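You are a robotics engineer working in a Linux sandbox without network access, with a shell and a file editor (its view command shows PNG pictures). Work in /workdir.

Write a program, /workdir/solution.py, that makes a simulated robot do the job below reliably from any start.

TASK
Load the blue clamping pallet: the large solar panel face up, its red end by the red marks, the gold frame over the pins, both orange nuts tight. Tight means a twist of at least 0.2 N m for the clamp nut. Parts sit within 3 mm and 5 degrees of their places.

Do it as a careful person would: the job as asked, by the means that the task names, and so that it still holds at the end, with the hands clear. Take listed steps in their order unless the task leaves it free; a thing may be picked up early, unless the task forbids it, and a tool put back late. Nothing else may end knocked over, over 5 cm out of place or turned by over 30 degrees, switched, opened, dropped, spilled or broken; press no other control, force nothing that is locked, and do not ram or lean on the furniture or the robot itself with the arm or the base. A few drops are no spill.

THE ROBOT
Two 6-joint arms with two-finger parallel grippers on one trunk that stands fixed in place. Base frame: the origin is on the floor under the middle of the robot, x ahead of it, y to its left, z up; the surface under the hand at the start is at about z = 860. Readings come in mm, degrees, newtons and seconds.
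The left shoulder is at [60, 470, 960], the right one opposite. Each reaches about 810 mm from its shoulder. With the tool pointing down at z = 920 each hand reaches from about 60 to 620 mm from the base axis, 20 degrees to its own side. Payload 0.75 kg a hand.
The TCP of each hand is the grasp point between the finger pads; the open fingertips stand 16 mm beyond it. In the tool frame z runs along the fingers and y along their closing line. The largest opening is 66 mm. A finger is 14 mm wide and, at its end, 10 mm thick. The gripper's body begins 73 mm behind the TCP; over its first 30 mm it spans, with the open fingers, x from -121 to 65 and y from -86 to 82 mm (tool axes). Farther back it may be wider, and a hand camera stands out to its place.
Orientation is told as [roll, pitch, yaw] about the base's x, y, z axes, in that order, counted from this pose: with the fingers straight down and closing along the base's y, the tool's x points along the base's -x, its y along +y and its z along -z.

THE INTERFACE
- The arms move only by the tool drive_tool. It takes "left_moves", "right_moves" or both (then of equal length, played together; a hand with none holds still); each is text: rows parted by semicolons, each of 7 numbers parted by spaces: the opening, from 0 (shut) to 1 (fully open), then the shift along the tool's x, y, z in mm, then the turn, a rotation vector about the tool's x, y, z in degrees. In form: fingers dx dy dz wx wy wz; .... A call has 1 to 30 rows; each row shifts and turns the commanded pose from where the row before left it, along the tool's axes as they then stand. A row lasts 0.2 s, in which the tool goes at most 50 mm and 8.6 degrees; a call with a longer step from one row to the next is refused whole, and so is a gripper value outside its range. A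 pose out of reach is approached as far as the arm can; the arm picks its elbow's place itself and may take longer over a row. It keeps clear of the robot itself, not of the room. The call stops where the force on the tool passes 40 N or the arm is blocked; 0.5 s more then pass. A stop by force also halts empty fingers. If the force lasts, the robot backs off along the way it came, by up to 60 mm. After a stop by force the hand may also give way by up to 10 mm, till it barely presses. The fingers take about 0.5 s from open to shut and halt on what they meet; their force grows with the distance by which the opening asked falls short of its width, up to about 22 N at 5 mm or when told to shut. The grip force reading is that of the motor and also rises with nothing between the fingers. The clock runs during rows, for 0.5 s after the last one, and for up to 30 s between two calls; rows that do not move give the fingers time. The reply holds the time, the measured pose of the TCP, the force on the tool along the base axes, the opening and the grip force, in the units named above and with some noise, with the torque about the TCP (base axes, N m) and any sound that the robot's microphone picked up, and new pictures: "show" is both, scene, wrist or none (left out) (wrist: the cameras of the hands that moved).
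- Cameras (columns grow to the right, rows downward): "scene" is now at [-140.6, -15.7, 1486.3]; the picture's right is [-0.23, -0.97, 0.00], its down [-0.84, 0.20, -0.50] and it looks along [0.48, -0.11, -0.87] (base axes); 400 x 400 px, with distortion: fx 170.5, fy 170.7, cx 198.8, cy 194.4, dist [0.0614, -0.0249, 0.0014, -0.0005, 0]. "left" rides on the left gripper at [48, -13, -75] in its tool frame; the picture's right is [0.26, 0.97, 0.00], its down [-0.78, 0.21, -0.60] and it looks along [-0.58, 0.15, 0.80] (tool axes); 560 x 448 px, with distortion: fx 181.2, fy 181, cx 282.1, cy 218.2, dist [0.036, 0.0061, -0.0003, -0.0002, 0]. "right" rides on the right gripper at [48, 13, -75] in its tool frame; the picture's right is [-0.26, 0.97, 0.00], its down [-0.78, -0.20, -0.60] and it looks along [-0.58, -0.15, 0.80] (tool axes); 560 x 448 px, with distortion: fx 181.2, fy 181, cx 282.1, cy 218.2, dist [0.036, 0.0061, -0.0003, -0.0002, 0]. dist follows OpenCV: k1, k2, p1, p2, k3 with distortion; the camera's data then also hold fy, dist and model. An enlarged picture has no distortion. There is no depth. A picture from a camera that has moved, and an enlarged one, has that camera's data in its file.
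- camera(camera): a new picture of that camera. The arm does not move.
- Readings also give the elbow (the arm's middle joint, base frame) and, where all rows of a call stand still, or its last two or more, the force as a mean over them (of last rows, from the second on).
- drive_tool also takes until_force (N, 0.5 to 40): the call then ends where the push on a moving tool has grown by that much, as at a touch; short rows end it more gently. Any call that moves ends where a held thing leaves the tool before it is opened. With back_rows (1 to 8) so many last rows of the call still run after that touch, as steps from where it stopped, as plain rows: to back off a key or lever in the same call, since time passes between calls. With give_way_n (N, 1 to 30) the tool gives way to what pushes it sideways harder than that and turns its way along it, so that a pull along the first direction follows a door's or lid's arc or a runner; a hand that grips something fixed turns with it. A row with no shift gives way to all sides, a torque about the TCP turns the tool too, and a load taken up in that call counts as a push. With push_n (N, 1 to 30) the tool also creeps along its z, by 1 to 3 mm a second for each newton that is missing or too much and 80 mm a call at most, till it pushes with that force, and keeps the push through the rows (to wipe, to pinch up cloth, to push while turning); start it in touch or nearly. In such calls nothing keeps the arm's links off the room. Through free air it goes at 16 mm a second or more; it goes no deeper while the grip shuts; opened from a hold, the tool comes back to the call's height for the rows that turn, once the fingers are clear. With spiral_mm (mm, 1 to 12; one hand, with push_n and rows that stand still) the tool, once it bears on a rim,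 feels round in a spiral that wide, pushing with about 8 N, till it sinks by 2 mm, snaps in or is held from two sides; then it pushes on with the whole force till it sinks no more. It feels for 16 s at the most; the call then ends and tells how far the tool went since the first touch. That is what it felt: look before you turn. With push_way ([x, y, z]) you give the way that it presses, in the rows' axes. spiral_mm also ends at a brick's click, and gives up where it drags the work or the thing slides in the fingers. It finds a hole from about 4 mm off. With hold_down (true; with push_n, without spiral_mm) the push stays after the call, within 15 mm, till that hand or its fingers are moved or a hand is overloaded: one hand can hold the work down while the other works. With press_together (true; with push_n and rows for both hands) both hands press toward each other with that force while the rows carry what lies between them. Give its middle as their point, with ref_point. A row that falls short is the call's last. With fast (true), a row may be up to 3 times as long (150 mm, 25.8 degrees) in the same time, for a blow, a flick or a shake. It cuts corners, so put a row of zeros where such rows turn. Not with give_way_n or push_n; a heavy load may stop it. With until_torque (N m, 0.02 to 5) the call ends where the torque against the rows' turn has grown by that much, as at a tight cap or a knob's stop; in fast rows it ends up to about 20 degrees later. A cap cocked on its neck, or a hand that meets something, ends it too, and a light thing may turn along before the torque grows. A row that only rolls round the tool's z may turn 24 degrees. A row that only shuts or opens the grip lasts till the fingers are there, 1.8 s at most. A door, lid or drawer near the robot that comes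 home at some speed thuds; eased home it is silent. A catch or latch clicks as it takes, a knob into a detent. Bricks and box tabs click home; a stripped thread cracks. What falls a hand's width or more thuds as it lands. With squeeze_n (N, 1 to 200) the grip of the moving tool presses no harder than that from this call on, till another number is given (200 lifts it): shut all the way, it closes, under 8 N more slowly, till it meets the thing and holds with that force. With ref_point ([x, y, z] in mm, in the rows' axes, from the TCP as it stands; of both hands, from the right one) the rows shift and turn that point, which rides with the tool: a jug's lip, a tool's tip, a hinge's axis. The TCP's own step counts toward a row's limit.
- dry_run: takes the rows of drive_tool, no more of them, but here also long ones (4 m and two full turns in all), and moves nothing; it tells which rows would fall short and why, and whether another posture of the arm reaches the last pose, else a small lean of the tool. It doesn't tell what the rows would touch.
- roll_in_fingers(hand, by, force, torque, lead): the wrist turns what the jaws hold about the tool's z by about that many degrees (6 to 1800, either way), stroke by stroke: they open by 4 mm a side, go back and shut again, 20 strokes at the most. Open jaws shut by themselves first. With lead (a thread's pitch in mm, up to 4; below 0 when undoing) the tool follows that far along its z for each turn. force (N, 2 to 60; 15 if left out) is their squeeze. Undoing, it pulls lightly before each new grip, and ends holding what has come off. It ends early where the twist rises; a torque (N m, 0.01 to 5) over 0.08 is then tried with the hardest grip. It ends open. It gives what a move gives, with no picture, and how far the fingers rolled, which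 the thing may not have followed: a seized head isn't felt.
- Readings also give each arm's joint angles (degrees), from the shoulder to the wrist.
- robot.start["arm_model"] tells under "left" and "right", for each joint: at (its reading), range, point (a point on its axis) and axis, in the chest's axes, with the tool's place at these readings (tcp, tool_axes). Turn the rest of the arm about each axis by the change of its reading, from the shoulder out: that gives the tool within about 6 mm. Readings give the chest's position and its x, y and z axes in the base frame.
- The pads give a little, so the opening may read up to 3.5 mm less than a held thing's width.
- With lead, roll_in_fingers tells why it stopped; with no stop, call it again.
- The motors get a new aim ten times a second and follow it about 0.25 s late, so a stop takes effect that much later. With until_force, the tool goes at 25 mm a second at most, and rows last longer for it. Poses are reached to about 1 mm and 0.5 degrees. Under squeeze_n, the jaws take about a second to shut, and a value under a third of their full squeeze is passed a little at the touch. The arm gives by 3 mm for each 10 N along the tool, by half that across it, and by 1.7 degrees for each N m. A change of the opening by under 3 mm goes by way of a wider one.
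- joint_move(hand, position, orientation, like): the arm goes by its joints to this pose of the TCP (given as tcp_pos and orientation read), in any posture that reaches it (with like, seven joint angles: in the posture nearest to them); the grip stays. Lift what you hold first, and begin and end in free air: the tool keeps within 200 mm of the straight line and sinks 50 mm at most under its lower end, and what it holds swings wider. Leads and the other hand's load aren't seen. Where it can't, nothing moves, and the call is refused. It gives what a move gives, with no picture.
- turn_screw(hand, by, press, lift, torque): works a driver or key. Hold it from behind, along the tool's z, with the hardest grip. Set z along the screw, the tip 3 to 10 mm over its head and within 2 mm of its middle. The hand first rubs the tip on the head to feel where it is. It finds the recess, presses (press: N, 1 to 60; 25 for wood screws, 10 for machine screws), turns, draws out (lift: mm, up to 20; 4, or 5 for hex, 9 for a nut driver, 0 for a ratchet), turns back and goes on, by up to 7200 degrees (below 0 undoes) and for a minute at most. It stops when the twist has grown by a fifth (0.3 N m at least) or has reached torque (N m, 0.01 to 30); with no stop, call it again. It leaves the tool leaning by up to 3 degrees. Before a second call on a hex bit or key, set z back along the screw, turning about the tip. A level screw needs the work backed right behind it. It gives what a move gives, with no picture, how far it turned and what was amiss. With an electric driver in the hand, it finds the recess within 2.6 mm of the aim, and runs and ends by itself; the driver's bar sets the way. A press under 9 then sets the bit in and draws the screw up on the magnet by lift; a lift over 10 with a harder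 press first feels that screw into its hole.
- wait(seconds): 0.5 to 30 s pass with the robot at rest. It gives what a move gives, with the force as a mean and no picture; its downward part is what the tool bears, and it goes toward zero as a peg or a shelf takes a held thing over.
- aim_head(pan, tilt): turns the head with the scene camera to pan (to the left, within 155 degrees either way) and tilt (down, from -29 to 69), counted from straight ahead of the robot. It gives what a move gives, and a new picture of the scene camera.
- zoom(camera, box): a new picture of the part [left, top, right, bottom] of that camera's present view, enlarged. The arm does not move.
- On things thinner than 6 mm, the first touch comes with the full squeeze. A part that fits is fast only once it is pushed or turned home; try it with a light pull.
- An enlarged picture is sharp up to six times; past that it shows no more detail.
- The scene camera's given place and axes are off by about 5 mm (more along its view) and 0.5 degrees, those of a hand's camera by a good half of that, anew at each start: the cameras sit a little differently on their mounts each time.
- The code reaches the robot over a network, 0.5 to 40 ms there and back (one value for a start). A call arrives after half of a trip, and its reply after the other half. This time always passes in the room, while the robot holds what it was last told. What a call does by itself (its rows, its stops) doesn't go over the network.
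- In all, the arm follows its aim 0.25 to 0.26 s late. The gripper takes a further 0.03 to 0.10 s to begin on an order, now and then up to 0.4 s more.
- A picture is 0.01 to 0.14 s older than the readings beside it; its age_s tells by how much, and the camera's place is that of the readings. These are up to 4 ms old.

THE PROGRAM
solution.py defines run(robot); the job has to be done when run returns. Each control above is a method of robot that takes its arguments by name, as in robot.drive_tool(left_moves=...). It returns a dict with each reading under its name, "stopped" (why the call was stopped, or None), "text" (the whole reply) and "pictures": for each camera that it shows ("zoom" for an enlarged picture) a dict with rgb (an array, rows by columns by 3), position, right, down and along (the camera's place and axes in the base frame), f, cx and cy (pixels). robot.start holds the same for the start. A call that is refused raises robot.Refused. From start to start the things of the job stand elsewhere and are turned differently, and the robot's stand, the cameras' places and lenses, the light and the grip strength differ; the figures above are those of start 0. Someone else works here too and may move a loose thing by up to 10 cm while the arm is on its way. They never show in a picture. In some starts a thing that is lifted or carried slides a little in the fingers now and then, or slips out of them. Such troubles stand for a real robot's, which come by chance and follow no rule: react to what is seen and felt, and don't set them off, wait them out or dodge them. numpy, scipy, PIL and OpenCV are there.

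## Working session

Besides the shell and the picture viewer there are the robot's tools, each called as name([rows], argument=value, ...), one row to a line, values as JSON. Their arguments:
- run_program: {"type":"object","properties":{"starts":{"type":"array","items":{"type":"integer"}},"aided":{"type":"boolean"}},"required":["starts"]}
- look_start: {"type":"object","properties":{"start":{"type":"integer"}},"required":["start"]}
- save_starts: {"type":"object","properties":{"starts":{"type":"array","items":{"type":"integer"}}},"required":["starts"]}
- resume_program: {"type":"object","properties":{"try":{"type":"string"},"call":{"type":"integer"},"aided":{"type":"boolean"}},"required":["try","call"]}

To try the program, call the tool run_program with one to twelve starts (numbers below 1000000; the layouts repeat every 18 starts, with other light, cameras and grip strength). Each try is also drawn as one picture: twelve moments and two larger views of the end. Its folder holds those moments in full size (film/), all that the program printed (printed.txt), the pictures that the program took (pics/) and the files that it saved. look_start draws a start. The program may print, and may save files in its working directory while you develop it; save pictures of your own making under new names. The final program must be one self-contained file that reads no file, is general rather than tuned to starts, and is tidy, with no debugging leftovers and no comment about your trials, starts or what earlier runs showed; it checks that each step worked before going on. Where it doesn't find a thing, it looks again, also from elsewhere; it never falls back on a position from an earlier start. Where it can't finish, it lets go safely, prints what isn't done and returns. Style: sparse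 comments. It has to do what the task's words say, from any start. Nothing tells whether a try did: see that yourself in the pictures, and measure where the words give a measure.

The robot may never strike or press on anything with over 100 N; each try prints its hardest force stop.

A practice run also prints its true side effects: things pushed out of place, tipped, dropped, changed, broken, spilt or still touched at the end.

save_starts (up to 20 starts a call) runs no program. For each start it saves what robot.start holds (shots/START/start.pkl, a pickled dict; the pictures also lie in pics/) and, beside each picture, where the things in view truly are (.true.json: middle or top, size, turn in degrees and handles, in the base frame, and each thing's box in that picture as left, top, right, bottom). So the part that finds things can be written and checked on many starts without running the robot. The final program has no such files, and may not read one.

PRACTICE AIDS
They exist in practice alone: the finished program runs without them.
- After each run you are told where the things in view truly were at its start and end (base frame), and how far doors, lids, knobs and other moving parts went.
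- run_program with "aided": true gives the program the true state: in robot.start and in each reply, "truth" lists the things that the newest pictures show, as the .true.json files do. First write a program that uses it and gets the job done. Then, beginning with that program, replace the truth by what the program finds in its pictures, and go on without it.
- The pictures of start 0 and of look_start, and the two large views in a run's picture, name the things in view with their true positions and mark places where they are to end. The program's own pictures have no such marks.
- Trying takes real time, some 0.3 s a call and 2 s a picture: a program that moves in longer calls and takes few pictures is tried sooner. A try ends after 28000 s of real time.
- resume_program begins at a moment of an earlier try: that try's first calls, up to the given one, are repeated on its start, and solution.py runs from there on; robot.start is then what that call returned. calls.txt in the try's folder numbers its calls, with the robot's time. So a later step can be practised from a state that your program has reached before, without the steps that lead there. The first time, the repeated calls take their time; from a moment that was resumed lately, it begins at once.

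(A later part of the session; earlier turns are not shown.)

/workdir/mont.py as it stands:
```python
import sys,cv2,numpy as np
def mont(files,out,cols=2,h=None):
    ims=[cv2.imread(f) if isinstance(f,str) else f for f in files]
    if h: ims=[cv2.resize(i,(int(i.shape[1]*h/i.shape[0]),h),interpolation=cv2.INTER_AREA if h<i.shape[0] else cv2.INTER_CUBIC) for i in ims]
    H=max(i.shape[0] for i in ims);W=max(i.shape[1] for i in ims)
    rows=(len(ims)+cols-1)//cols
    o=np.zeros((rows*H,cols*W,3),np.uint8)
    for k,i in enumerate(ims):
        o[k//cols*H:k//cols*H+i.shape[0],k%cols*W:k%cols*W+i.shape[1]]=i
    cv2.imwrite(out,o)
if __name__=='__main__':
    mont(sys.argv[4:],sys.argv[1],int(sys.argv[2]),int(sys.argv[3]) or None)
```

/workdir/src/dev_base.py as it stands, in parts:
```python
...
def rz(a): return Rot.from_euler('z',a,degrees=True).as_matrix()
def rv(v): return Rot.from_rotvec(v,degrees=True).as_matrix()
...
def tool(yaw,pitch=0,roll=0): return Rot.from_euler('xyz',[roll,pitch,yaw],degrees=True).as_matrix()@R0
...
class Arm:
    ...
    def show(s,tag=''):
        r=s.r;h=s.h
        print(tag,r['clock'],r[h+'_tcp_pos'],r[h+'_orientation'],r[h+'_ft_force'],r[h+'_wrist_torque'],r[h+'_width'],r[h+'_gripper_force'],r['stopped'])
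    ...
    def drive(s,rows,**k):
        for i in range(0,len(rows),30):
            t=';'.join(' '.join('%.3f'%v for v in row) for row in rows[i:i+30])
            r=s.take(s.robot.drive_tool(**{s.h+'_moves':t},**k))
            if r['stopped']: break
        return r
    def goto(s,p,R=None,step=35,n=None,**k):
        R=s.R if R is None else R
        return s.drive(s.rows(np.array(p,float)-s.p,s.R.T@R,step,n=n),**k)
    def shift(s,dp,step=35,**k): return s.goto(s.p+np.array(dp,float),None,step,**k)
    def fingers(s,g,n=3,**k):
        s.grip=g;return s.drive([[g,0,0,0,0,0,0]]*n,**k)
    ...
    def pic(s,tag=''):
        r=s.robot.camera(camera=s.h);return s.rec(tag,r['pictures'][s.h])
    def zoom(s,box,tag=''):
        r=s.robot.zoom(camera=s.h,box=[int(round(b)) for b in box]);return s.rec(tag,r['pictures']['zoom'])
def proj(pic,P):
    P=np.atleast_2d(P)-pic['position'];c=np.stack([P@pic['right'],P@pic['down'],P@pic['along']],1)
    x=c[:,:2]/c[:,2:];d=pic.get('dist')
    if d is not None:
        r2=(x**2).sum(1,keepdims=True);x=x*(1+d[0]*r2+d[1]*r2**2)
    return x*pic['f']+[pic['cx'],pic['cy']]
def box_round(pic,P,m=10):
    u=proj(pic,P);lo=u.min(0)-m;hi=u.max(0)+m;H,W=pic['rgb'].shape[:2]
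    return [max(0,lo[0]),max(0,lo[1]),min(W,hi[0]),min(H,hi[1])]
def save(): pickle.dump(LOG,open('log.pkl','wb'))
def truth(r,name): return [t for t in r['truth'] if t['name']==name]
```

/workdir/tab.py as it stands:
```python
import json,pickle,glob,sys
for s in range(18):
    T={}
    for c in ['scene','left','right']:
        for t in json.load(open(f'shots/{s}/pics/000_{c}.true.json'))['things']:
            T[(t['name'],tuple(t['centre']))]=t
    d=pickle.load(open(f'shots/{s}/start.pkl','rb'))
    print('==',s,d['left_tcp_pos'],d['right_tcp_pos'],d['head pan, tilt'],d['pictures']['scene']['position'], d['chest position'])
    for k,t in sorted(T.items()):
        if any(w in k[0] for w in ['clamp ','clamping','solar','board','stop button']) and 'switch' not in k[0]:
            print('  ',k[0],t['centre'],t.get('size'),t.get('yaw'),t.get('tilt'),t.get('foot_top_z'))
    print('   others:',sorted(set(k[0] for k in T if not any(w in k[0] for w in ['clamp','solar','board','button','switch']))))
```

```bash
cd /workdir && ls runs/005_start0; python3 -c "
import pickle,cv2
from mont import mont
L=pickle.load(open('runs/005_start0/log.pkl','rb'))
for i,l in enumerate(L): print(i,l['tag'],l['pic']['rgb'].shape,l['pic']['f'],end='; ')
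g=lambda i:L[i]['pic']['rgb'][...,::-1].copy()
mont([g(i) for i in (1,9,13,17,21,12)],'tmp/m.png',3)
mont([g(i) for i in (2,6,14,15,18,19)],'tmp/m2.png',3)
"
```

```text
calls.txt
film
film.png
log.pkl
pics
printed.txt
solution.py
0 full (448, 560, 3) 181.2; 1 pallet (445, 560, 3) 392.0; 2 e1 (445, 560, 3) 880.2; 3 e2 (445, 560, 3) 658.7; 4 full (448, 560, 3) 181.2; 5 pallet (445, 560, 3) 383.7; 6 e1 (445, 560, 3) 1041.6; 7 e2 (445, 560, 3) 766.6; 8 full (448, 560, 3) 181.2; 9 pallet (445, 560, 3) 327.5; 10 e1 (445, 560, 3) 721.6; 11 e2 (445, 560, 3) 687.5; 12 full (448, 560, 3) 181.2; 13 pallet (445, 560, 3) 433.8; 14 e1 (445, 560, 3) 950.6; 15 e2 (445, 560, 3) 879.5; 16 full (448, 560, 3) 181.2; 17 pallet (445, 560, 3) 403.1; 18 e1 (445, 560, 3) 738.6; 19 e2 (445, 560, 3) 879.5; 20 full (448, 560, 3) 181.2; 21 pallet (445, 560, 3) 381.7; 22 e1 (445, 560, 3) 898.5; 23 e2 (445, 560, 3) 721.1; 24 full (448, 560, 3) 181.2; 25 frame (445, 560, 3) 399.0; 26 full (448, 560, 3) 181.2; 27 frame (445, 560, 3) 373.1; 28 full (448, 560, 3) 181.2; 29 frame (445, 560, 3) 476.4; 30 full (448, 560, 3) 181.2; 31 nut (445, 560, 3) 911.2; 32 full (448, 560, 3) 181.2; 33 nut (445, 560, 3) 1106.3; 
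```

View /workdir/tmp/m.png

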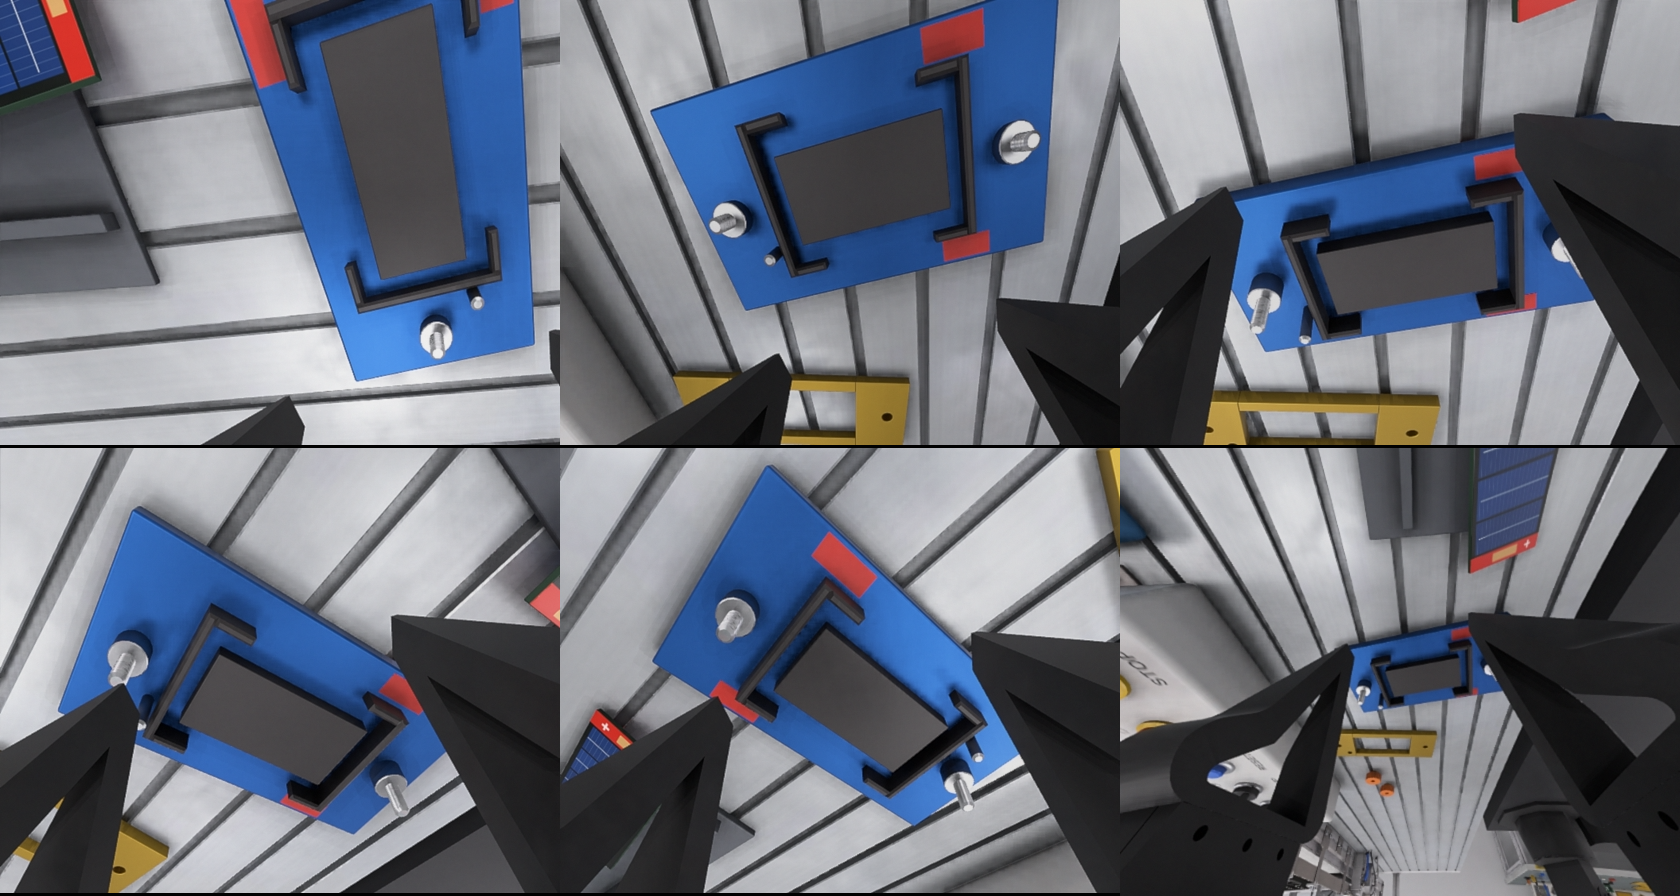

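View /workdir/tmp/m2.png

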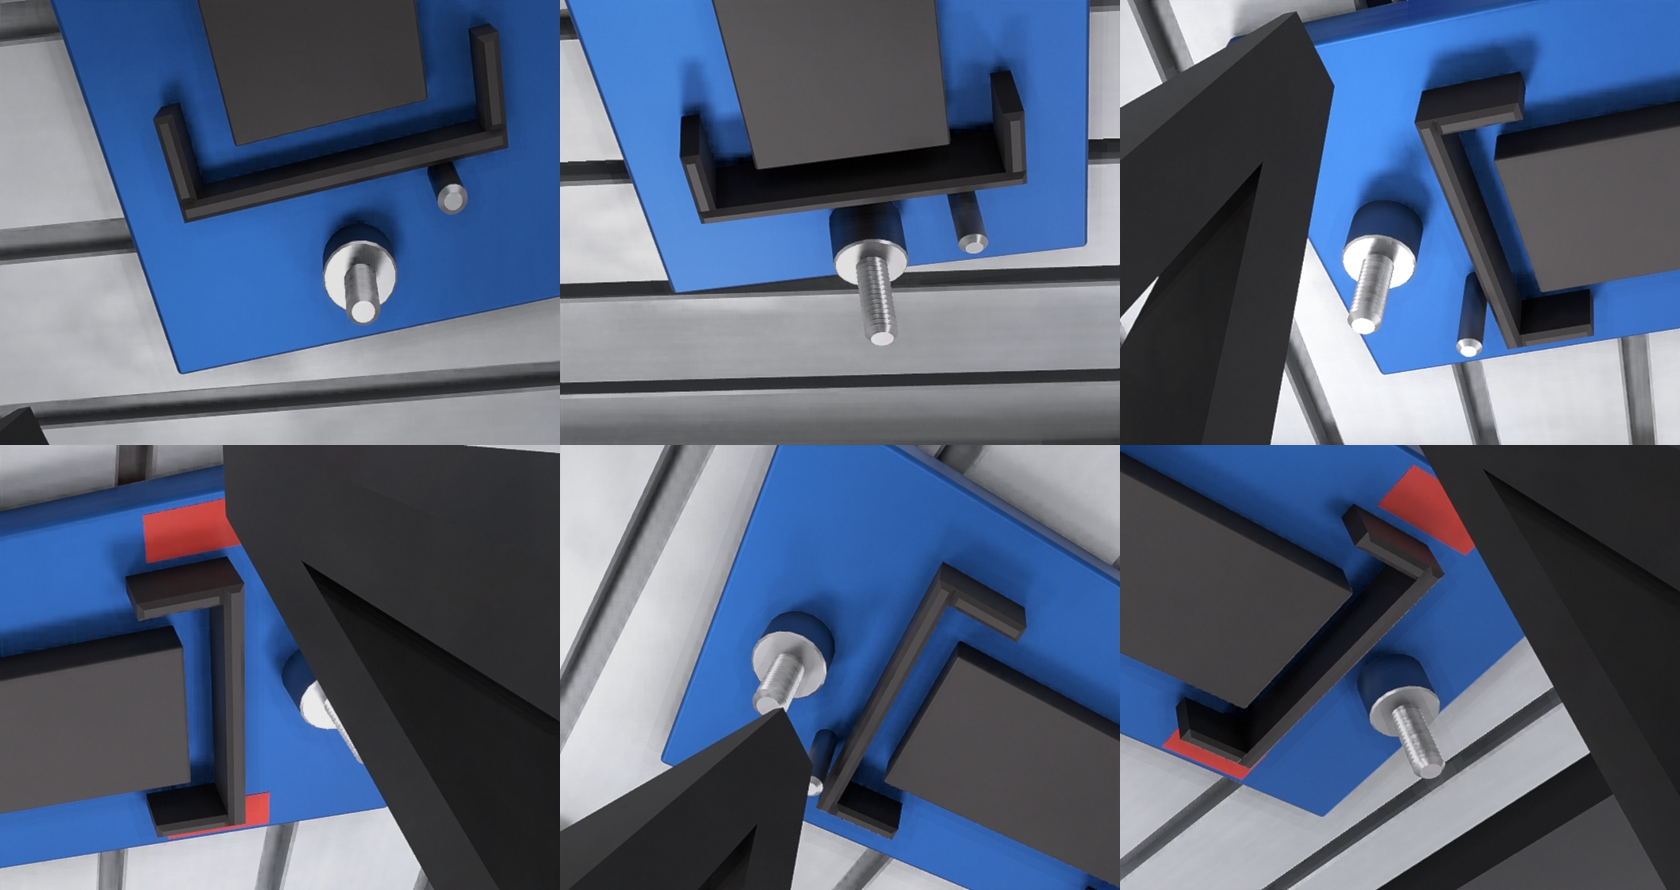

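```bash
cd /workdir && python3 -c "
import pickle,cv2
from mont import mont
L=pickle.load(open('runs/005_start0/log.pkl','rb'))
g=lambda i:L[i]['pic']['rgb'][...,::-1].copy()
mont([g(i) for i in (25,27,29,31,33,32)],'tmp/m.png',3)
"
```

```text
(no output)
```

View /workdir/tmp/m.png

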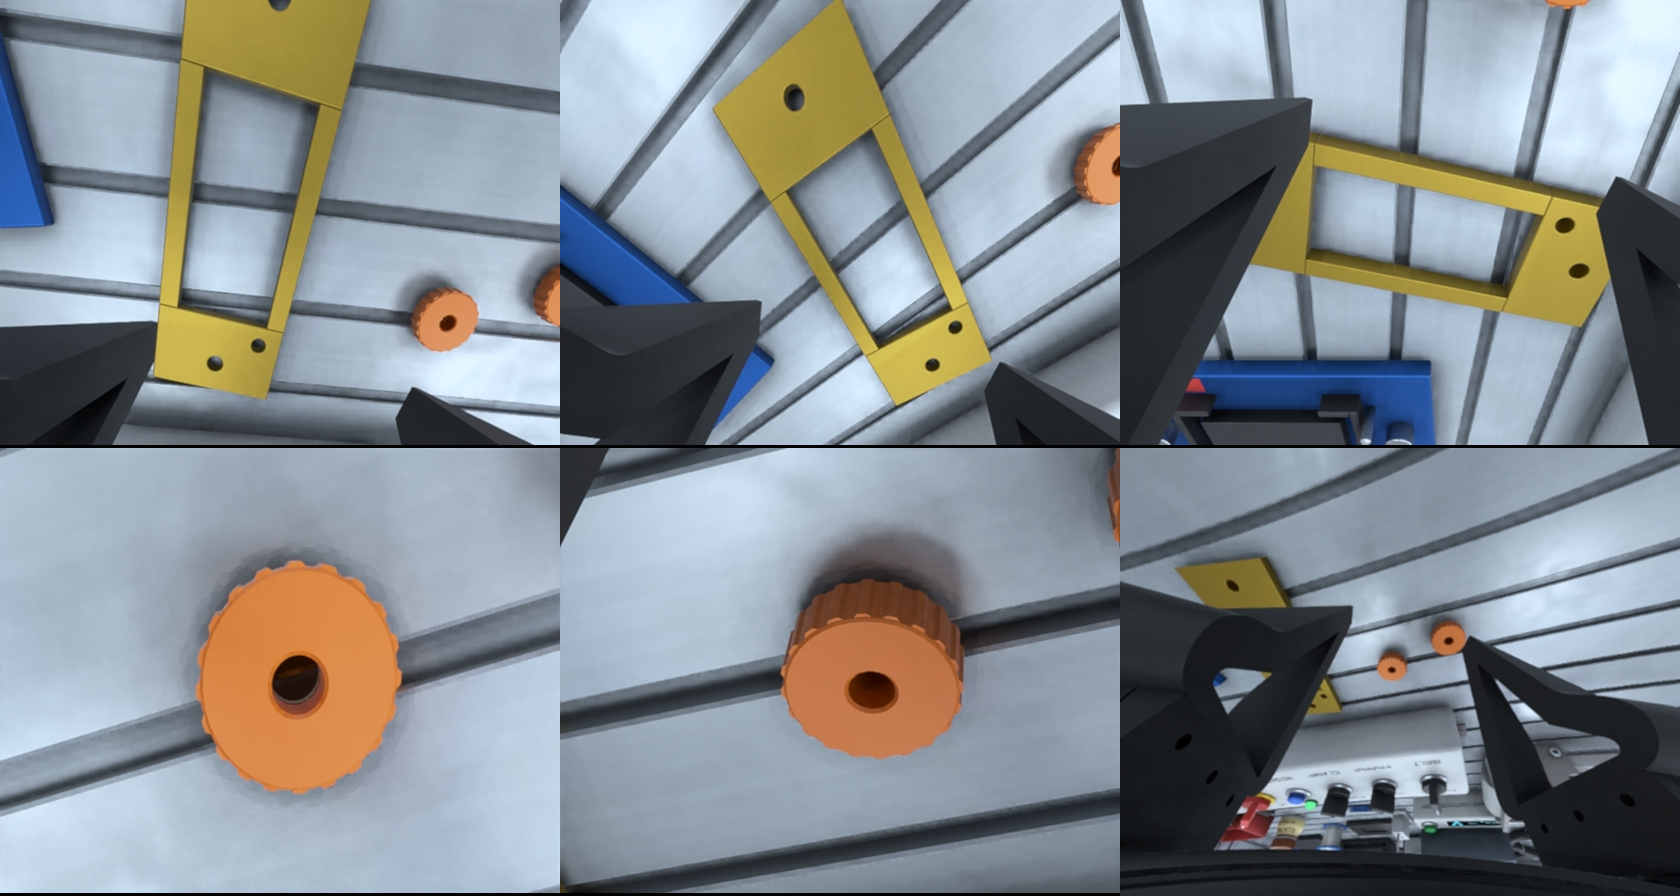

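```bash
cd /workdir && cat > src/exp.py <<'E'
def run(robot):
    L=Arm(robot,'left');A=Arm(robot,'right')
    P=truth(robot.start,'clamping pallet')[0];c=np.array(P['centre']);Rp=rz(P['yaw'])
    L.goto([250,350,1100])
    # finger pictures
    for a in (A,L):
        for g in (1,.75,.5,.37,.2,0):
            a.fingers(g,4);a.show('g');a.pic('finger');a.zoom([170,120,390,295],'fz')
    A.fingers(.9)
    A.goto([*c[:2],960],tool(7));A.goto([*c[:2],925],tool(7));A.show('above');A.pic('above')
    for i in range(14):
        A.drive([[A.grip,0,0,3,0,0,0]]);A.show('down')
        if A.f[2]>11: break
    A.pic('down')
    A.fingers(0,4);A.show('shut');A.pic('shut')
    for i in range(8):
        r=A.drive([[A.grip,0,0,-4,0,0,0]],show='wrist');A.show('up');print(truth(r,'clamping pallet'))
    for i in range(6):
        r=A.drive([[A.grip,0,0,4,0,0,0]]);A.show('dn')
    A.fingers(.9);A.shift([0,0,60])
    save()
E
cat src/dev_base.py src/exp.py > solution.py
```

```text
(no output)
```

run_program(starts=[0], aided=true)

```text
start 0: the program ran to its end; ended at 48 s after 74 calls; force stops 0; side effects: none; picture: runs/006_start0/film.png
truly, at the start (base frame, mm): clamping pallet middle [358.0, -75.0, 878.0], turned 7.0 degrees; large solar panel middle [311.0, -206.0, 875.0], turned -82.0 degrees; clamp frame middle [420.0, 52.0, 864.0], turned -8.0 degrees; clamp nut middle [450.0, 145.0, 867.0], turned 6.0 degrees; clamp nut middle [434.0, 196.0, 867.0], turned -55.0 degrees; ribbed parts board middle [338.0, -259.0, 867.0], turned -92.0 degrees; emergency stop button middle [575.0, -130.0, 939.0], slid to 0.0 (shut 0.0, open 8.0); wiping sponge middle [550.0, -222.0, 871.0]; main switch middle [575.0, -65.0, 923.0], turned to 90.0 degrees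 (shut 0.0, open 90.0); ink pad middle [553.0, -300.0, 865.0], turned -90.0 degrees; reset button middle [575.0, -10.0, 917.0], slid to -0.0 (shut 0.0, open 4.0); belt switch middle [575.0, 155.0, 924.0], turned to 50.0 degrees (shut 0.0, open 100.0); stopper switch middle [575.0, 100.0, 924.0], turned to 0.0 degrees (shut 0.0, open 90.0); rubber stamp middle [555.0, -362.0, 890.0], turned -2.0 degrees; clamp switch middle [575.0, 45.0, 924.0], turned to 0.0 degrees (shut 0.0, open 90.0); antistatic brush middle [692.0, -222.0, 869.0], turned 10.0 degrees
truly, at the end (base frame, mm): clamping pallet middle [359.0, -77.0, 878.0], turned 9.0 degrees; large solar panel middle [311.0, -206.0, 875.0], turned -82.0 degrees; clamp frame middle [420.0, 52.0, 864.0], turned -8.0 degrees; clamp nut middle [450.0, 145.0, 867.0], turned 6.0 degrees; clamp nut middle [434.0, 196.0, 867.0], turned -55.0 degrees; ribbed parts board middle [338.0, -259.0, 867.0], turned -92.0 degrees; main switch middle [575.0, -65.0, 923.0], turned to 90.0 degrees (shut 0.0, open 90.0); emergency stop button middle [575.0, -130.0, 939.0], slid to 0.0 (shut 0.0, open 8.0); reset button middle [575.0, -10.0, 917.0], slid to -0.0 (shut 0.0, open 4.0); wiping sponge middle [550.0, -222.0, 871.0]; clamp switch middle [575.0, 45.0, 924.0], turned to 0.0 degrees (shut 0.0, open 90.0); stopper switch middle [575.0, 100.0, 924.0], turned to 0.0 degrees (shut 0.0, open 90.0); ink pad middle [553.0, -300.0, 865.0], turned -90.0 degrees; belt switch middle [575.0, 155.0, 924.0], turned to 50.0 degrees (shut 0.0, open 100.0); rubber stamp middle [555.0, -362.0, 890.0], turned -2.0 degrees; antistatic brush middle [692.0, -222.0, 869.0], turned 10.0 degrees
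truly, parts that move: emergency stop button slides from 0 (shut) to 8 (open) mm: 0 at the start, 0 to 0 on the way, 0 at the end; main switch turns from 0 (shut) to 90 (open) degrees: 90 at the start, 90 to 90 on the way, 90 at the end; reset button slides from 0 (shut) to 4 (open) mm: -0 at the start, -0 to -0 on the way, -0 at the end; belt switch turns from 0 (shut) to 100 (open) degrees: 50 at the start, 50 to 50 on the way, 50 at the end; stopper switch turns from 0 (shut) to 90 (open) degrees: 0 at the start, 0 to 0 on the way, 0 at the end; clamp switch turns from 0 (shut) to 90 (open) degrees: 0 at the start, 0 to 0 on the way, 0 at the end
] [0.32, -0.22, -0.03] 33.9 21.6 None
[{'name': 'clamping pallet', 'centre': [358.0, -77.0, 878.0], 'size': [156.0, 85.0, 36.0], 'yaw': 8.0, 'tilt': 0, 'foot_top_z': [860.0, 896.0]}]
up 37.7 [357.3, -73.3, 886.0] [0.2, -0.2, 7.1] [-8.9, -11.7, -3.8] [0.26, -0.22, -0.05] 33.9 21.8 None
[{'name': 'clamping pallet', 'centre': [357.0, -78.0, 878.0], 'size': [156.0, 85.0, 36.0], 'yaw': 9.0, 'tilt': 0, 'foot_top_z': [860.0, 896.0]}]
up 38.4 [357.4, -74.2, 887.0] [-0.2, 0.2, 7.2] [-9.4, -10.8, -4.9] [0.21, -0.21, -0.03] 34.0 21.9 None
[{'name': 'clamping pallet', 'centre': [356.0, -79.0, 880.0], 'size': [156.0, 85.0, 36.0], 'yaw': 9.0, 'tilt': 0, 'foot_top_z': [861.0, 898.0]}]
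up 39.1 [356.4, -75.1, 889.6] [-0.4, 0.4, 7.2] [-8.2, -9.9, -6.8] [0.23, -0.2, -0.02] 34.0 21.9 None
[{'name': 'clamping pallet', 'centre': [356.0, -80.0, 881.0], 'size': [156.0, 85.0, 36.0], 'yaw': 9.0, 'tilt': 1, 'foot_top_z': [862.0, 900.0]}]
up 39.8 [357.4, -74.9, 891.4] [-0.4, 0.4, 7.2] [-8.5, -8.7, -6.4] [0.24, -0.2, -0.02] 34.0 22.4 None
[{'name': 'clamping pallet', 'centre': [357.0, -80.0, 884.0], 'size': [156.0, 85.0, 36.0], 'yaw': 9.0, 'tilt': 1, 'foot_top_z': [865.0, 903.0]}]
up 40.5 [357.1, -74.6, 892.6] [-0.8, 0.7, 7.1] [-5.5, -6.6, -7.5] [0.24, -0.22, -0.01] 34.0 22.2 None
[{'name': 'clamping pallet', 'centre': [356.0, -81.0, 884.0], 'size': [156.0, 85.0, 36.0], 'yaw': 9.0, 'tilt': 1, 'foot_top_z': [865.0, 904.0]}]
up 41.3 [357.2, -76.3, 894.4] [-0.9, 0.9, 7.2] [-5.4, -7.1, -7.6] [0.31, -0.2, -0.04] 34.0 22.2 None
[{'name': 'clamping pallet', 'centre': [356.0, -81.0, 886.0], 'size': [156.0, 85.0, 36.0], 'yaw': 9.0, 'tilt': 1, 'foot_top_z': [866.0, 906.0]}]
up 42.0 [357.7, -76.6, 897.0] [-1.0, 1.1, 7.2] [-3.7, -4.6, -8.0] [0.27, -0.21, 0.0] 34.0 22.3 None
[{'name': 'clamping pallet', 'centre': [356.0, -81.0, 888.0], 'size': [156.0, 85.0, 36.0], 'yaw': 9.0, 'tilt': 2, 'foot_top_z': [868.0, 908.0]}]
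dn 42.7 [357.8, -76.6, 897.1] [-1.0, 1.1, 7.2] [0.4, 2.0, -4.0] [-0.24, 0.16, -0.02] 34.0 21.8 None
dn 43.4 [358.1, -74.8, 894.9] [-0.6, 0.6, 7.1] [3.4, 6.8, -2.8] [-0.22, 0.17, 0.01] 34.0 21.8 None
dn 44.1 [358.8, -74.0, 894.3] [-0.4, 0.4, 7.1] [3.8, 5.6, -0.1] [-0.23, 0.17, 0.0] 34.0 22.3 None
dn 44.9 [357.6, -73.4, 892.8] [0.0, 0.1, 7.2] [3.3, 4.2, -0.5] [-0.21, 0.12, -0.01] 34.0 21.8 None
dn 45.6 [358.8, -73.0, 891.4] [0.0, 0.0, 7.3] [2.9, 2.4, 1.1] [-0.24, 0.18, 0.02] 34.0 21.9 None
dn 46.3 [359.5, -72.2, 890.3] [0.2, -0.2, 7.2] [1.9, 1.4, 1.0] [-0.27, 0.2, -0.02] 34.0 21.8 None
```

```bash
cd /workdir && cat $(ls -d runs/* | tail -1)/printed.txt | head -32
```

```text
g 4.3 [312.3, -166.5, 1077.4] [-0.8, 0.5, 0.0] [-5.2, -6.5, -7.6] [0.26, -0.23, -0.01] 66.1 0.0 None
g 5.8 [313.5, -165.8, 1079.3] [-0.8, 0.5, 0.0] [-4.5, -6.1, -6.0] [0.25, -0.17, 0.03] 50.0 0.2 None
g 7.3 [312.7, -166.0, 1079.3] [-0.8, 0.5, 0.0] [-5.3, -5.3, -5.6] [0.23, -0.21, -0.03] 32.9 0.0 None
g 8.9 [312.8, -165.9, 1079.5] [-0.8, 0.5, 0.0] [-4.0, -5.1, -3.4] [0.15, -0.14, -0.02] 24.1 0.0 None
g 10.4 [312.8, -165.8, 1079.7] [-0.7, 0.5, 0.0] [-2.8, -4.3, -3.3] [0.13, -0.17, -0.03] 13.1 0.0 None
g 12.0 [313.3, -166.7, 1079.4] [-0.7, 0.5, 0.0] [-3.6, -4.1, -4.2] [0.19, -0.16, -0.01] 0.0 17.7 None
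g 13.3 [252.1, 352.1, 1098.6] [0.0, 0.3, 0.1] [3.2, -2.7, 1.2] [-0.04, -0.17, 0.04] 65.7 0.2 None
g 14.8 [251.1, 351.9, 1098.7] [0.1, 0.7, 0.1] [0.8, -0.6, -3.0] [-0.1, -0.27, 0.01] 49.9 0.1 None
g 16.4 [251.3, 352.1, 1099.0] [0.3, 0.6, 0.1] [-0.2, 0.5, -3.7] [-0.17, -0.13, -0.03] 33.1 0.0 None
g 17.7 [251.2, 352.2, 1098.9] [0.3, 0.6, 0.1] [3.6, -2.3, 2.5] [0.13, 0.05, -0.01] 23.8 0.1 None
g 19.2 [251.2, 352.2, 1098.9] [0.3, 0.6, 0.1] [3.6, -1.8, 2.2] [0.15, 0.09, -0.02] 13.2 0.0 None
g 20.8 [251.2, 352.3, 1099.0] [0.2, 0.6, 0.1] [0.3, -0.3, -2.4] [0.04, -0.08, 0.06] 0.0 16.8 None
above 24.7 [360.4, -71.4, 928.8] [0.5, -0.6, 7.2] [1.4, 3.2, 4.5] [-0.15, 0.17, -0.05] 59.6 0.1 None
down 25.5 [358.9, -71.2, 923.4] [0.5, -0.6, 7.2] [1.8, 4.4, 4.4] [-0.2, 0.23, -0.06] 59.6 0.0 None
down 26.2 [359.6, -72.4, 920.2] [0.4, -0.6, 7.2] [1.6, 3.7, 5.0] [-0.23, 0.23, -0.02] 59.6 0.0 None
down 26.9 [359.5, -70.8, 918.5] [0.5, -0.7, 7.2] [1.3, 1.6, 5.4] [-0.18, 0.24, 0.01] 59.6 0.0 None
down 27.6 [359.3, -72.8, 915.2] [0.6, -0.7, 7.2] [1.7, 2.4, 4.1] [-0.21, 0.26, -0.06] 59.6 0.0 None
down 28.3 [360.1, -71.6, 912.6] [0.5, -0.6, 7.2] [0.9, 0.2, 4.2] [-0.2, 0.24, -0.04] 59.6 0.0 None
down 29.0 [358.1, -72.8, 908.7] [0.5, -0.7, 7.2] [1.1, 2.8, 5.0] [-0.21, 0.22, 0.0] 59.6 0.0 None
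down 29.7 [359.2, -73.0, 905.3] [0.5, -0.7, 7.2] [1.6, 2.2, 5.0] [-0.22, 0.25, -0.03] 59.6 0.1 None
down 30.4 [359.7, -72.3, 903.6] [0.5, -0.7, 7.2] [2.0, 1.6, 3.7] [-0.23, 0.26, -0.07] 59.6 0.1 None
down 31.1 [359.6, -72.4, 899.7] [0.5, -0.7, 7.2] [0.4, 2.7, 4.7] [-0.22, 0.2, -0.03] 59.6 0.0 None
down 31.9 [358.9, -72.0, 897.9] [0.5, -0.7, 7.2] [1.1, 2.1, 4.7] [-0.26, 0.24, -0.08] 59.6 0.1 None
down 32.6 [358.9, -71.3, 895.1] [0.5, -0.7, 7.2] [1.4, 2.4, 4.4] [-0.22, 0.23, -0.01] 59.6 0.1 None
down 33.3 [359.0, -73.8, 892.4] [0.5, -0.7, 7.2] [1.7, 2.9, 4.3] [-0.2, 0.21, -0.04] 59.6 0.1 None
down 34.0 [359.3, -72.2, 888.0] [0.4, -0.6, 7.2] [-0.1, 0.1, 2.5] [-0.21, 0.24, -0.05] 59.6 0.0 None
down 34.7 [359.7, -71.4, 886.0] [0.5, -0.7, 7.2] [1.5, 1.6, 4.1] [-0.22, 0.23, -0.02] 59.6 0.1 None
shut 36.2 [359.5, -71.1, 885.8] [0.6, -0.7, 7.2] [0.5, 2.8, 8.7] [-0.24, 0.04, -0.04] 33.9 21.7 None
up 37.0 [359.3, -71.2, 885.8] [0.6, -0.6, 7.2] [-4.5, -5.1, -1.7] [0.32, -0.22, -0.03] 33.9 21.6 None
[{'name': 'clamping pallet', 'centre': [358.0, -77.0, 878.0], 'size': [156.0, 85.0, 36.0], 'yaw': 8.0, 'tilt': 0, 'foot_top_z': [860.0, 896.0]}]
up 37.7 [357.3, -73.3, 886.0] [0.2, -0.2, 7.1] [-8.9, -11.7, -3.8] [0.26, -0.22, -0.05] 33.9 21.8 None
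[{'name': 'clamping pallet', 'centre': [357.0, -78.0, 878.0], 'size': [156.0, 85.0, 36.0], 'yaw': 9.0, 'tilt': 0, 'foot_top_z': [860.0, 896.0]}]
```

```bash
cd /workdir && cp -r runs/006_start0 tmp/fingers && cat > src/exp.py <<'E'
def run(robot):
    L=Arm(robot,'left');A=Arm(robot,'right')
    P=truth(robot.start,'clamping pallet')[0];c=np.array(P['centre']);Rp=rz(P['yaw'])
    L.goto([250,350,1100])
    A.fingers(.9)
    A.goto([*c[:2],960],tool(7));A.goto([*c[:2],925],tool(7));A.goto([*c[:2],884],tool(7),step=5);A.show()
    A.fingers(0,4);A.show('shut')
    A.shift([0,0,60],step=10);A.show('up')
    A.goto([440,-120,A.p[2]],tool(70),step=10);A.show('moved')
    A.goto([*A.p[:2],884],step=5);A.show('dn')
    A.fingers(.9);A.shift([0,0,100])
    robot.camera(camera='scene')
E
cat src/dev_base.py src/exp.py > solution.py
```

```text
(no output)
```

run_program(starts=[0], aided=true)

```text
start 0: the program ran to its end; ended at 20 s after 12 calls; force stops 1, the hardest at 40 N; side effects: none; picture: runs/007_start0/film.png
truly, at the start (base frame, mm): clamping pallet middle [358.0, -75.0, 878.0], turned 7.0 degrees; large solar panel middle [311.0, -206.0, 875.0], turned -82.0 degrees; clamp frame middle [420.0, 52.0, 864.0], turned -8.0 degrees; clamp nut middle [450.0, 145.0, 867.0], turned 6.0 degrees; clamp nut middle [434.0, 196.0, 867.0], turned -55.0 degrees; ribbed parts board middle [338.0, -259.0, 867.0], turned -92.0 degrees; emergency stop button middle [575.0, -130.0, 939.0], slid to 0.0 (shut 0.0, open 8.0); wiping sponge middle [550.0, -222.0, 871.0]; main switch middle [575.0, -65.0, 923.0], turned to 90.0 degrees (shut 0.0, open 90.0); ink pad middle [553.0, -300.0, 865.0], turned -90.0 degrees; reset button middle [575.0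, -10.0, 917.0], slid to -0.0 (shut 0.0, open 4.0); belt switch middle [575.0, 155.0, 924.0], turned to 50.0 degrees (shut 0.0, open 100.0); stopper switch middle [575.0, 100.0, 924.0], turned to 0.0 degrees (shut 0.0, open 90.0); rubber stamp middle [555.0, -362.0, 890.0], turned -2.0 degrees; clamp switch middle [575.0, 45.0, 924.0], turned to 0.0 degrees (shut 0.0, open 90.0); antistatic brush middle [692.0, -222.0, 869.0], turned 10.0 degrees
truly, at the end (base frame, mm): clamping pallet middle [444.0, -122.0, 880.0], turned 73.0 degrees; large solar panel middle [310.0, -206.0, 875.0], turned -82.0 degrees; clamp frame middle [420.0, 52.0, 864.0], turned -8.0 degrees; clamp nut middle [450.0, 145.0, 867.0], turned 6.0 degrees; clamp nut middle [434.0, 196.0, 867.0], turned -55.0 degrees; emergency stop button middle [575.0, -130.0, 939.0], slid to 0.0 (shut 0.0, open 8.0); main switch middle [575.0, -65.0, 923.0], turned to 90.0 degrees (shut 0.0, open 90.0); wiping sponge middle [550.0, -222.0, 871.0]; reset button middle [575.0, -10.0, 917.0], slid to -0.0 (shut 0.0, open 4.0); ribbed parts board middle [338.0, -259.0, 867.0], turned -92.0 degrees; clamp switch middle [575.0, 45.0, 924.0], turned to 0.0 degrees (shut 0.0, open 90.0); ink pad middle [553.0, -300.0, 865.0], turned -90.0 degrees; stopper switch middle [575.0, 100.0, 924.0], turned to 0.0 degrees (shut 0.0, open 90.0); rubber stamp middle [555.0, -362.0, 890.0], turned -2.0 degrees; antistatic brush middle [692.0, -222.0, 869.0], turned 10.0 degrees; belt switch middle [575.0, 155.0, 924.0], turned to 50.0 degrees (shut 0.0, open 100.0)
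truly, parts that move: emergency stop button slides from 0 (shut) to 8 (open) mm: 0 at the start, 0 to 0 on the way, 0 at the end; main switch turns from 0 (shut) to 90 (open) degrees: 90 at the start, 90 to 90 on the way, 90 at the end; reset button slides from 0 (shut) to 4 (open) mm: -0 at the start, -0 to -0 on the way, -0 at the end; belt switch turns from 0 (shut) to 100 (open) degrees: 50 at the start, 50 to 50 on the way, 50 at the end; stopper switch turns from 0 (shut) to 90 (open) degrees: 0 at the start, 0 to 0 on the way, 0 at the end; clamp switch turns from 0 (shut) to 90 (open) degrees: 0 at the start, 0 to 0 on the way, 0 at the end
 9.2 [357.5, -74.3, 886.1] [0.1, -0.3, 7.7] [3.6, 5.1, 15.7] [0.09, 0.27, 0.07] 58.0 0.0 None
shut 10.1 [358.7, -73.4, 886.1] [0.4, -0.2, 7.3] [4.7, 4.6, 2.8] [-0.15, 0.2, 0.02] 33.6 22.3 stopped in row 1 (right hand): the force on the tool passed its limit at 40 N (the readings are from after the stop); the commanded pose is now the measured one
up 11.8 [356.4, -75.6, 922.6] [-1.2, 1.6, 7.4] [-0.6, 0.9, -11.3] [0.27, -0.14, -0.02] 33.6 21.9 None
moved 14.3 [438.9, -119.1, 946.5] [-0.8, -2.4, 69.9] [-12.5, -10.8, -6.6] [0.08, -0.2, -0.02] 33.5 22.2 None
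dn 17.4 [442.3, -117.6, 892.2] [-1.1, -3.1, 70.1] [3.3, 2.5, 6.8] [-0.15, 0.46, 0.03] 33.6 22.4 None
```

```bash
cd /workdir
cat > ba.py <<'E'
import pickle,numpy as np
from scipy.optimize import least_squares
exec(open('src/dev_base.py').read())
L=pickle.load(open('runs/005_start0/log.pkl','rb'))
names=dict(zb=8,px=35,py=17,zp=16,sx=58,zs=36,kx=48,ky=18,zk=28,zc=20,wx=44,wy=29,zw=20,r0=-47,r1=-27,ry0=31,ry1=41,ex=28)
def P(g,n):
    k,a,b=n
    return {'B':(78*a,42.5*b,g['zb']),'P':(g['px']*a,g['py']*b,g['zp']),'S':(g['sx']*a,0,g['zs']),'K':(g['kx'],g['ky'],g['zk']),
      'C':(g['sx']*a,0,g['zc']),'W':(g['wx']*a,g['wy']*b,g['zw']),'Ri':(g['r0'] if a<0 else g['r1'],g['ry0']*b,g['zb']),'Ro':(g['r0'] if a<0 else g['r1'],g['ry1']*b,g['zb']),'E':(g['ex']*a,g['wy']*b,g['zw'])}[k]
obs={9:((560,0),[('B',1,-1,652,109),('B',1,1,745,310),('B',-1,1,1043,240),('Ro',1,-1,920,29),('Ro',-1,-1,983,9),('Ri',-1,-1,985,47),('Ri',1,-1,923,64),('Ri',1,1,943,241),('Ri',-1,1,989,230),('Ro',-1,1,990,251),('Ro',1,1,945,262),('P',1,-1,776,157),('P',-1,-1,941,109),('P',-1,1,949,207),('P',1,1,807,243),('S',1,0,715,222),('S',-1,0,1032,141),('K',0,0,769,260)]),
21:((560,448),[('B',-1,1,768,466),('B',-1,-1,653,662),('B',1,-1,912,826),('Ro',-1,1,832,533),('Ri',-1,1,813,553),('Ri',1,1,858,598),('Ro',1,1,876,578),('P',-1,1,827,627),('P',-1,-1,774,694),('P',1,1,949,724),('S',-1,0,728,633),('S',1,0,966,806),('K',0,0,978,757)]),
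17:((0,448),[('B',1,-1,134,507),('B',1,1,59,712),('B',-1,1,353,834),('P',1,-1,221,654),('P',1,1,180,723),('P',-1,1,320,785),('P',-1,-1,365,727),('S',1,0,120,679),('S',-1,0,400,811)]),
1:((0,0),[('B',1,-1,356,381),('B',1,1,534,345),('P',-1,-1,320,43),('P',-1,1,431,4),('P',1,1,465,258),('P',1,-1,381,279),('S',1,0,437,353),('K',0,0,477,302)]),
2:((0,0),[('B',1,-1,181,374),('P',1,-1,236,145),('P',1,1,427,98),('S',1,0,363,311),('K',0,0,452,199),('W',1,-1,183,221),('W',1,1,507,148),('C',1,0,360,274),('E',1,-1,154,119),('E',1,1,497,38)]),
6:((560,0),[('B',1,-1,675,293),('B',1,1,1087,244),('P',1,-1,757,169),('P',1,1,949,144),('S',1,0,882,338),('K',0,0,973,243),('W',1,-1,704,222),('W',1,1,1025,181),('C',1,0,870,263)]),
14:((1120,0),[('B',1,1,1382,374),('P',1,-1,1495,159),('P',1,1,1537,291),('S',1,0,1362,326),('K',0,0,1468,348),('W',1,-1,1415,123),('W',1,1,1511,348),('C',1,0,1379,260),('E',1,-1,1524,103),('E',1,1,1592,334)]),
18:((560,448),[('B',1,1,662,762),('P',1,-1,955,657),('P',1,1,883,781),('S',1,0,768,705),('W',1,-1,941,582),('W',1,1,817,806),('E',1,-1,1026,627),('C',1,0,787,665)])}
grp={9:0,21:1,17:2,18:2,1:3,2:3,6:4,14:5}
def res(x):
    g=dict(zip(names,x[36:]));o=[(g['zs']-36)*10]
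    for i,(off,pts) in obs.items():
        d=x[grp[i]*6:grp[i]*6+6];R=rv(d[:3])@rz(7);t=np.array([358,-75,860])+d[3:]
        u=proj(L[i]['pic'],np.array([P(g,p[:3]) for p in pts])@R.T+t)
        o+=list((u-np.array([p[3:] for p in pts])+off).ravel())
    return np.array(o)
r=least_squares(res,np.r_[np.zeros(36),list(names.values())],loss='soft_l1')
print({k:round(v,2) for k,v in zip(names,r.x[36:])});print(r.x[:36].reshape(6,6));print(np.abs(r.fun).mean(),np.abs(r.fun).max())
E
python3 ba.py; python3 -c "
import pickle,cv2
from mont import mont
L=pickle.load(open('runs/006_start0/log.pkl','rb'))
g=lambda i:(255*(L[i]['pic']['rgb'][...,::-1]/255.)**.6).astype('uint8')
mont([g(i) for i in (0,4,10,1,5,11)],'tmp/m.png',3)
"
```

```text
{'zb': np.float64(9.81), 'px': np.float64(33.94), 'py': np.float64(16.87), 'zp': np.float64(17.79), 'sx': np.float64(61.44), 'zs': np.float64(36.0), 'kx': np.float64(48.35), 'ky': np.float64(18.17), 'zk': np.float64(28.27), 'zc': np.float64(19.88), 'wx': np.float64(44.1), 'wy': np.float64(29.09), 'zw': np.float64(19.85), 'r0': np.float64(-52.52), 'r1': np.float64(-30.31), 'ry0': np.float64(31.37), 'ry1': np.float64(40.79), 'ex': np.float64(26.37)}
[[ 2.16 -0.13 -1.98 -5.73  7.56 -1.88]
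 [ 0.69 -0.43 -2.1   0.44  6.15 -3.06]
 [ 1.52 -0.86 -1.8  -1.7   5.97 -1.69]
 [ 1.92 -0.68 -1.7   0.56 12.64 -1.29]
 [ 1.63 -0.41 -1.66  1.84  6.89 -1.2 ]
 [ 0.72 -0.74 -2.14 -2.2   7.16  2.66]]
0.9074832940337882 6.325798196526648
```

View /workdir/tmp/m.png

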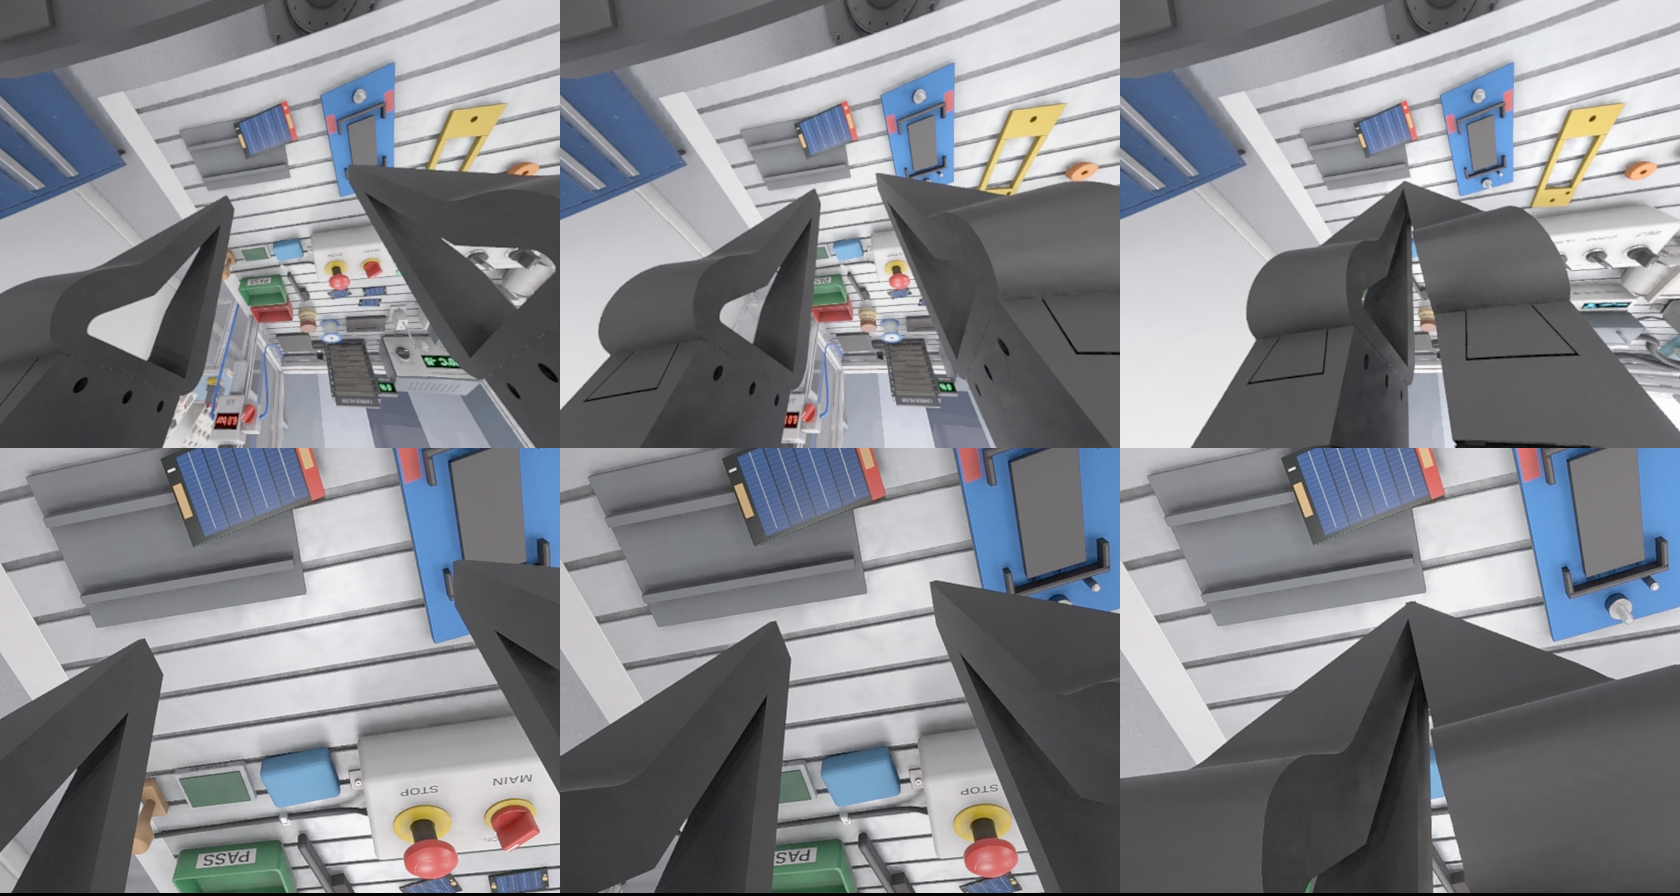

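```bash
cd /workdir && cat > src/exp.py <<'E'
def run(robot):
    L=Arm(robot,'left');A=Arm(robot,'right')
    L.goto([330,150,1020],tool(-90));A.goto([330,-130,1100],tool(90))
    L.show();A.show()
    for yaw in (-90,0):
        L.goto([330,100,1020],tool(yaw));A.goto([330,-110,1090],tool(90,-25))
        L.show();A.show()
        for g in (1,.37):
            L.fingers(g,4)
            pic=A.pic('side')
            A.zoom(box_round(pic,[L.p+[x,0,z] for x in(-130,130) for z in (-30,150)],5),'side')
            A.zoom(box_round(pic,[L.p+[x,0,z] for x in(-50,50) for z in (-25,40)],5),'side')
    L.goto([330,250,1000],tool(-30));A.goto([330,-200,1000],tool(30))
    for a in (A,L):
        for g in (1,.75,.37,.1):
            a.fingers(g,4);pic=a.pic('finger')
            for s in (-1,1):
                a.zoom(box_round(pic,[a.p+a.R@[0,s*a.w/2,10]],35),'tip')
    save()
E
cat src/dev_base.py src/exp.py > solution.py
```

```text
(no output)
```

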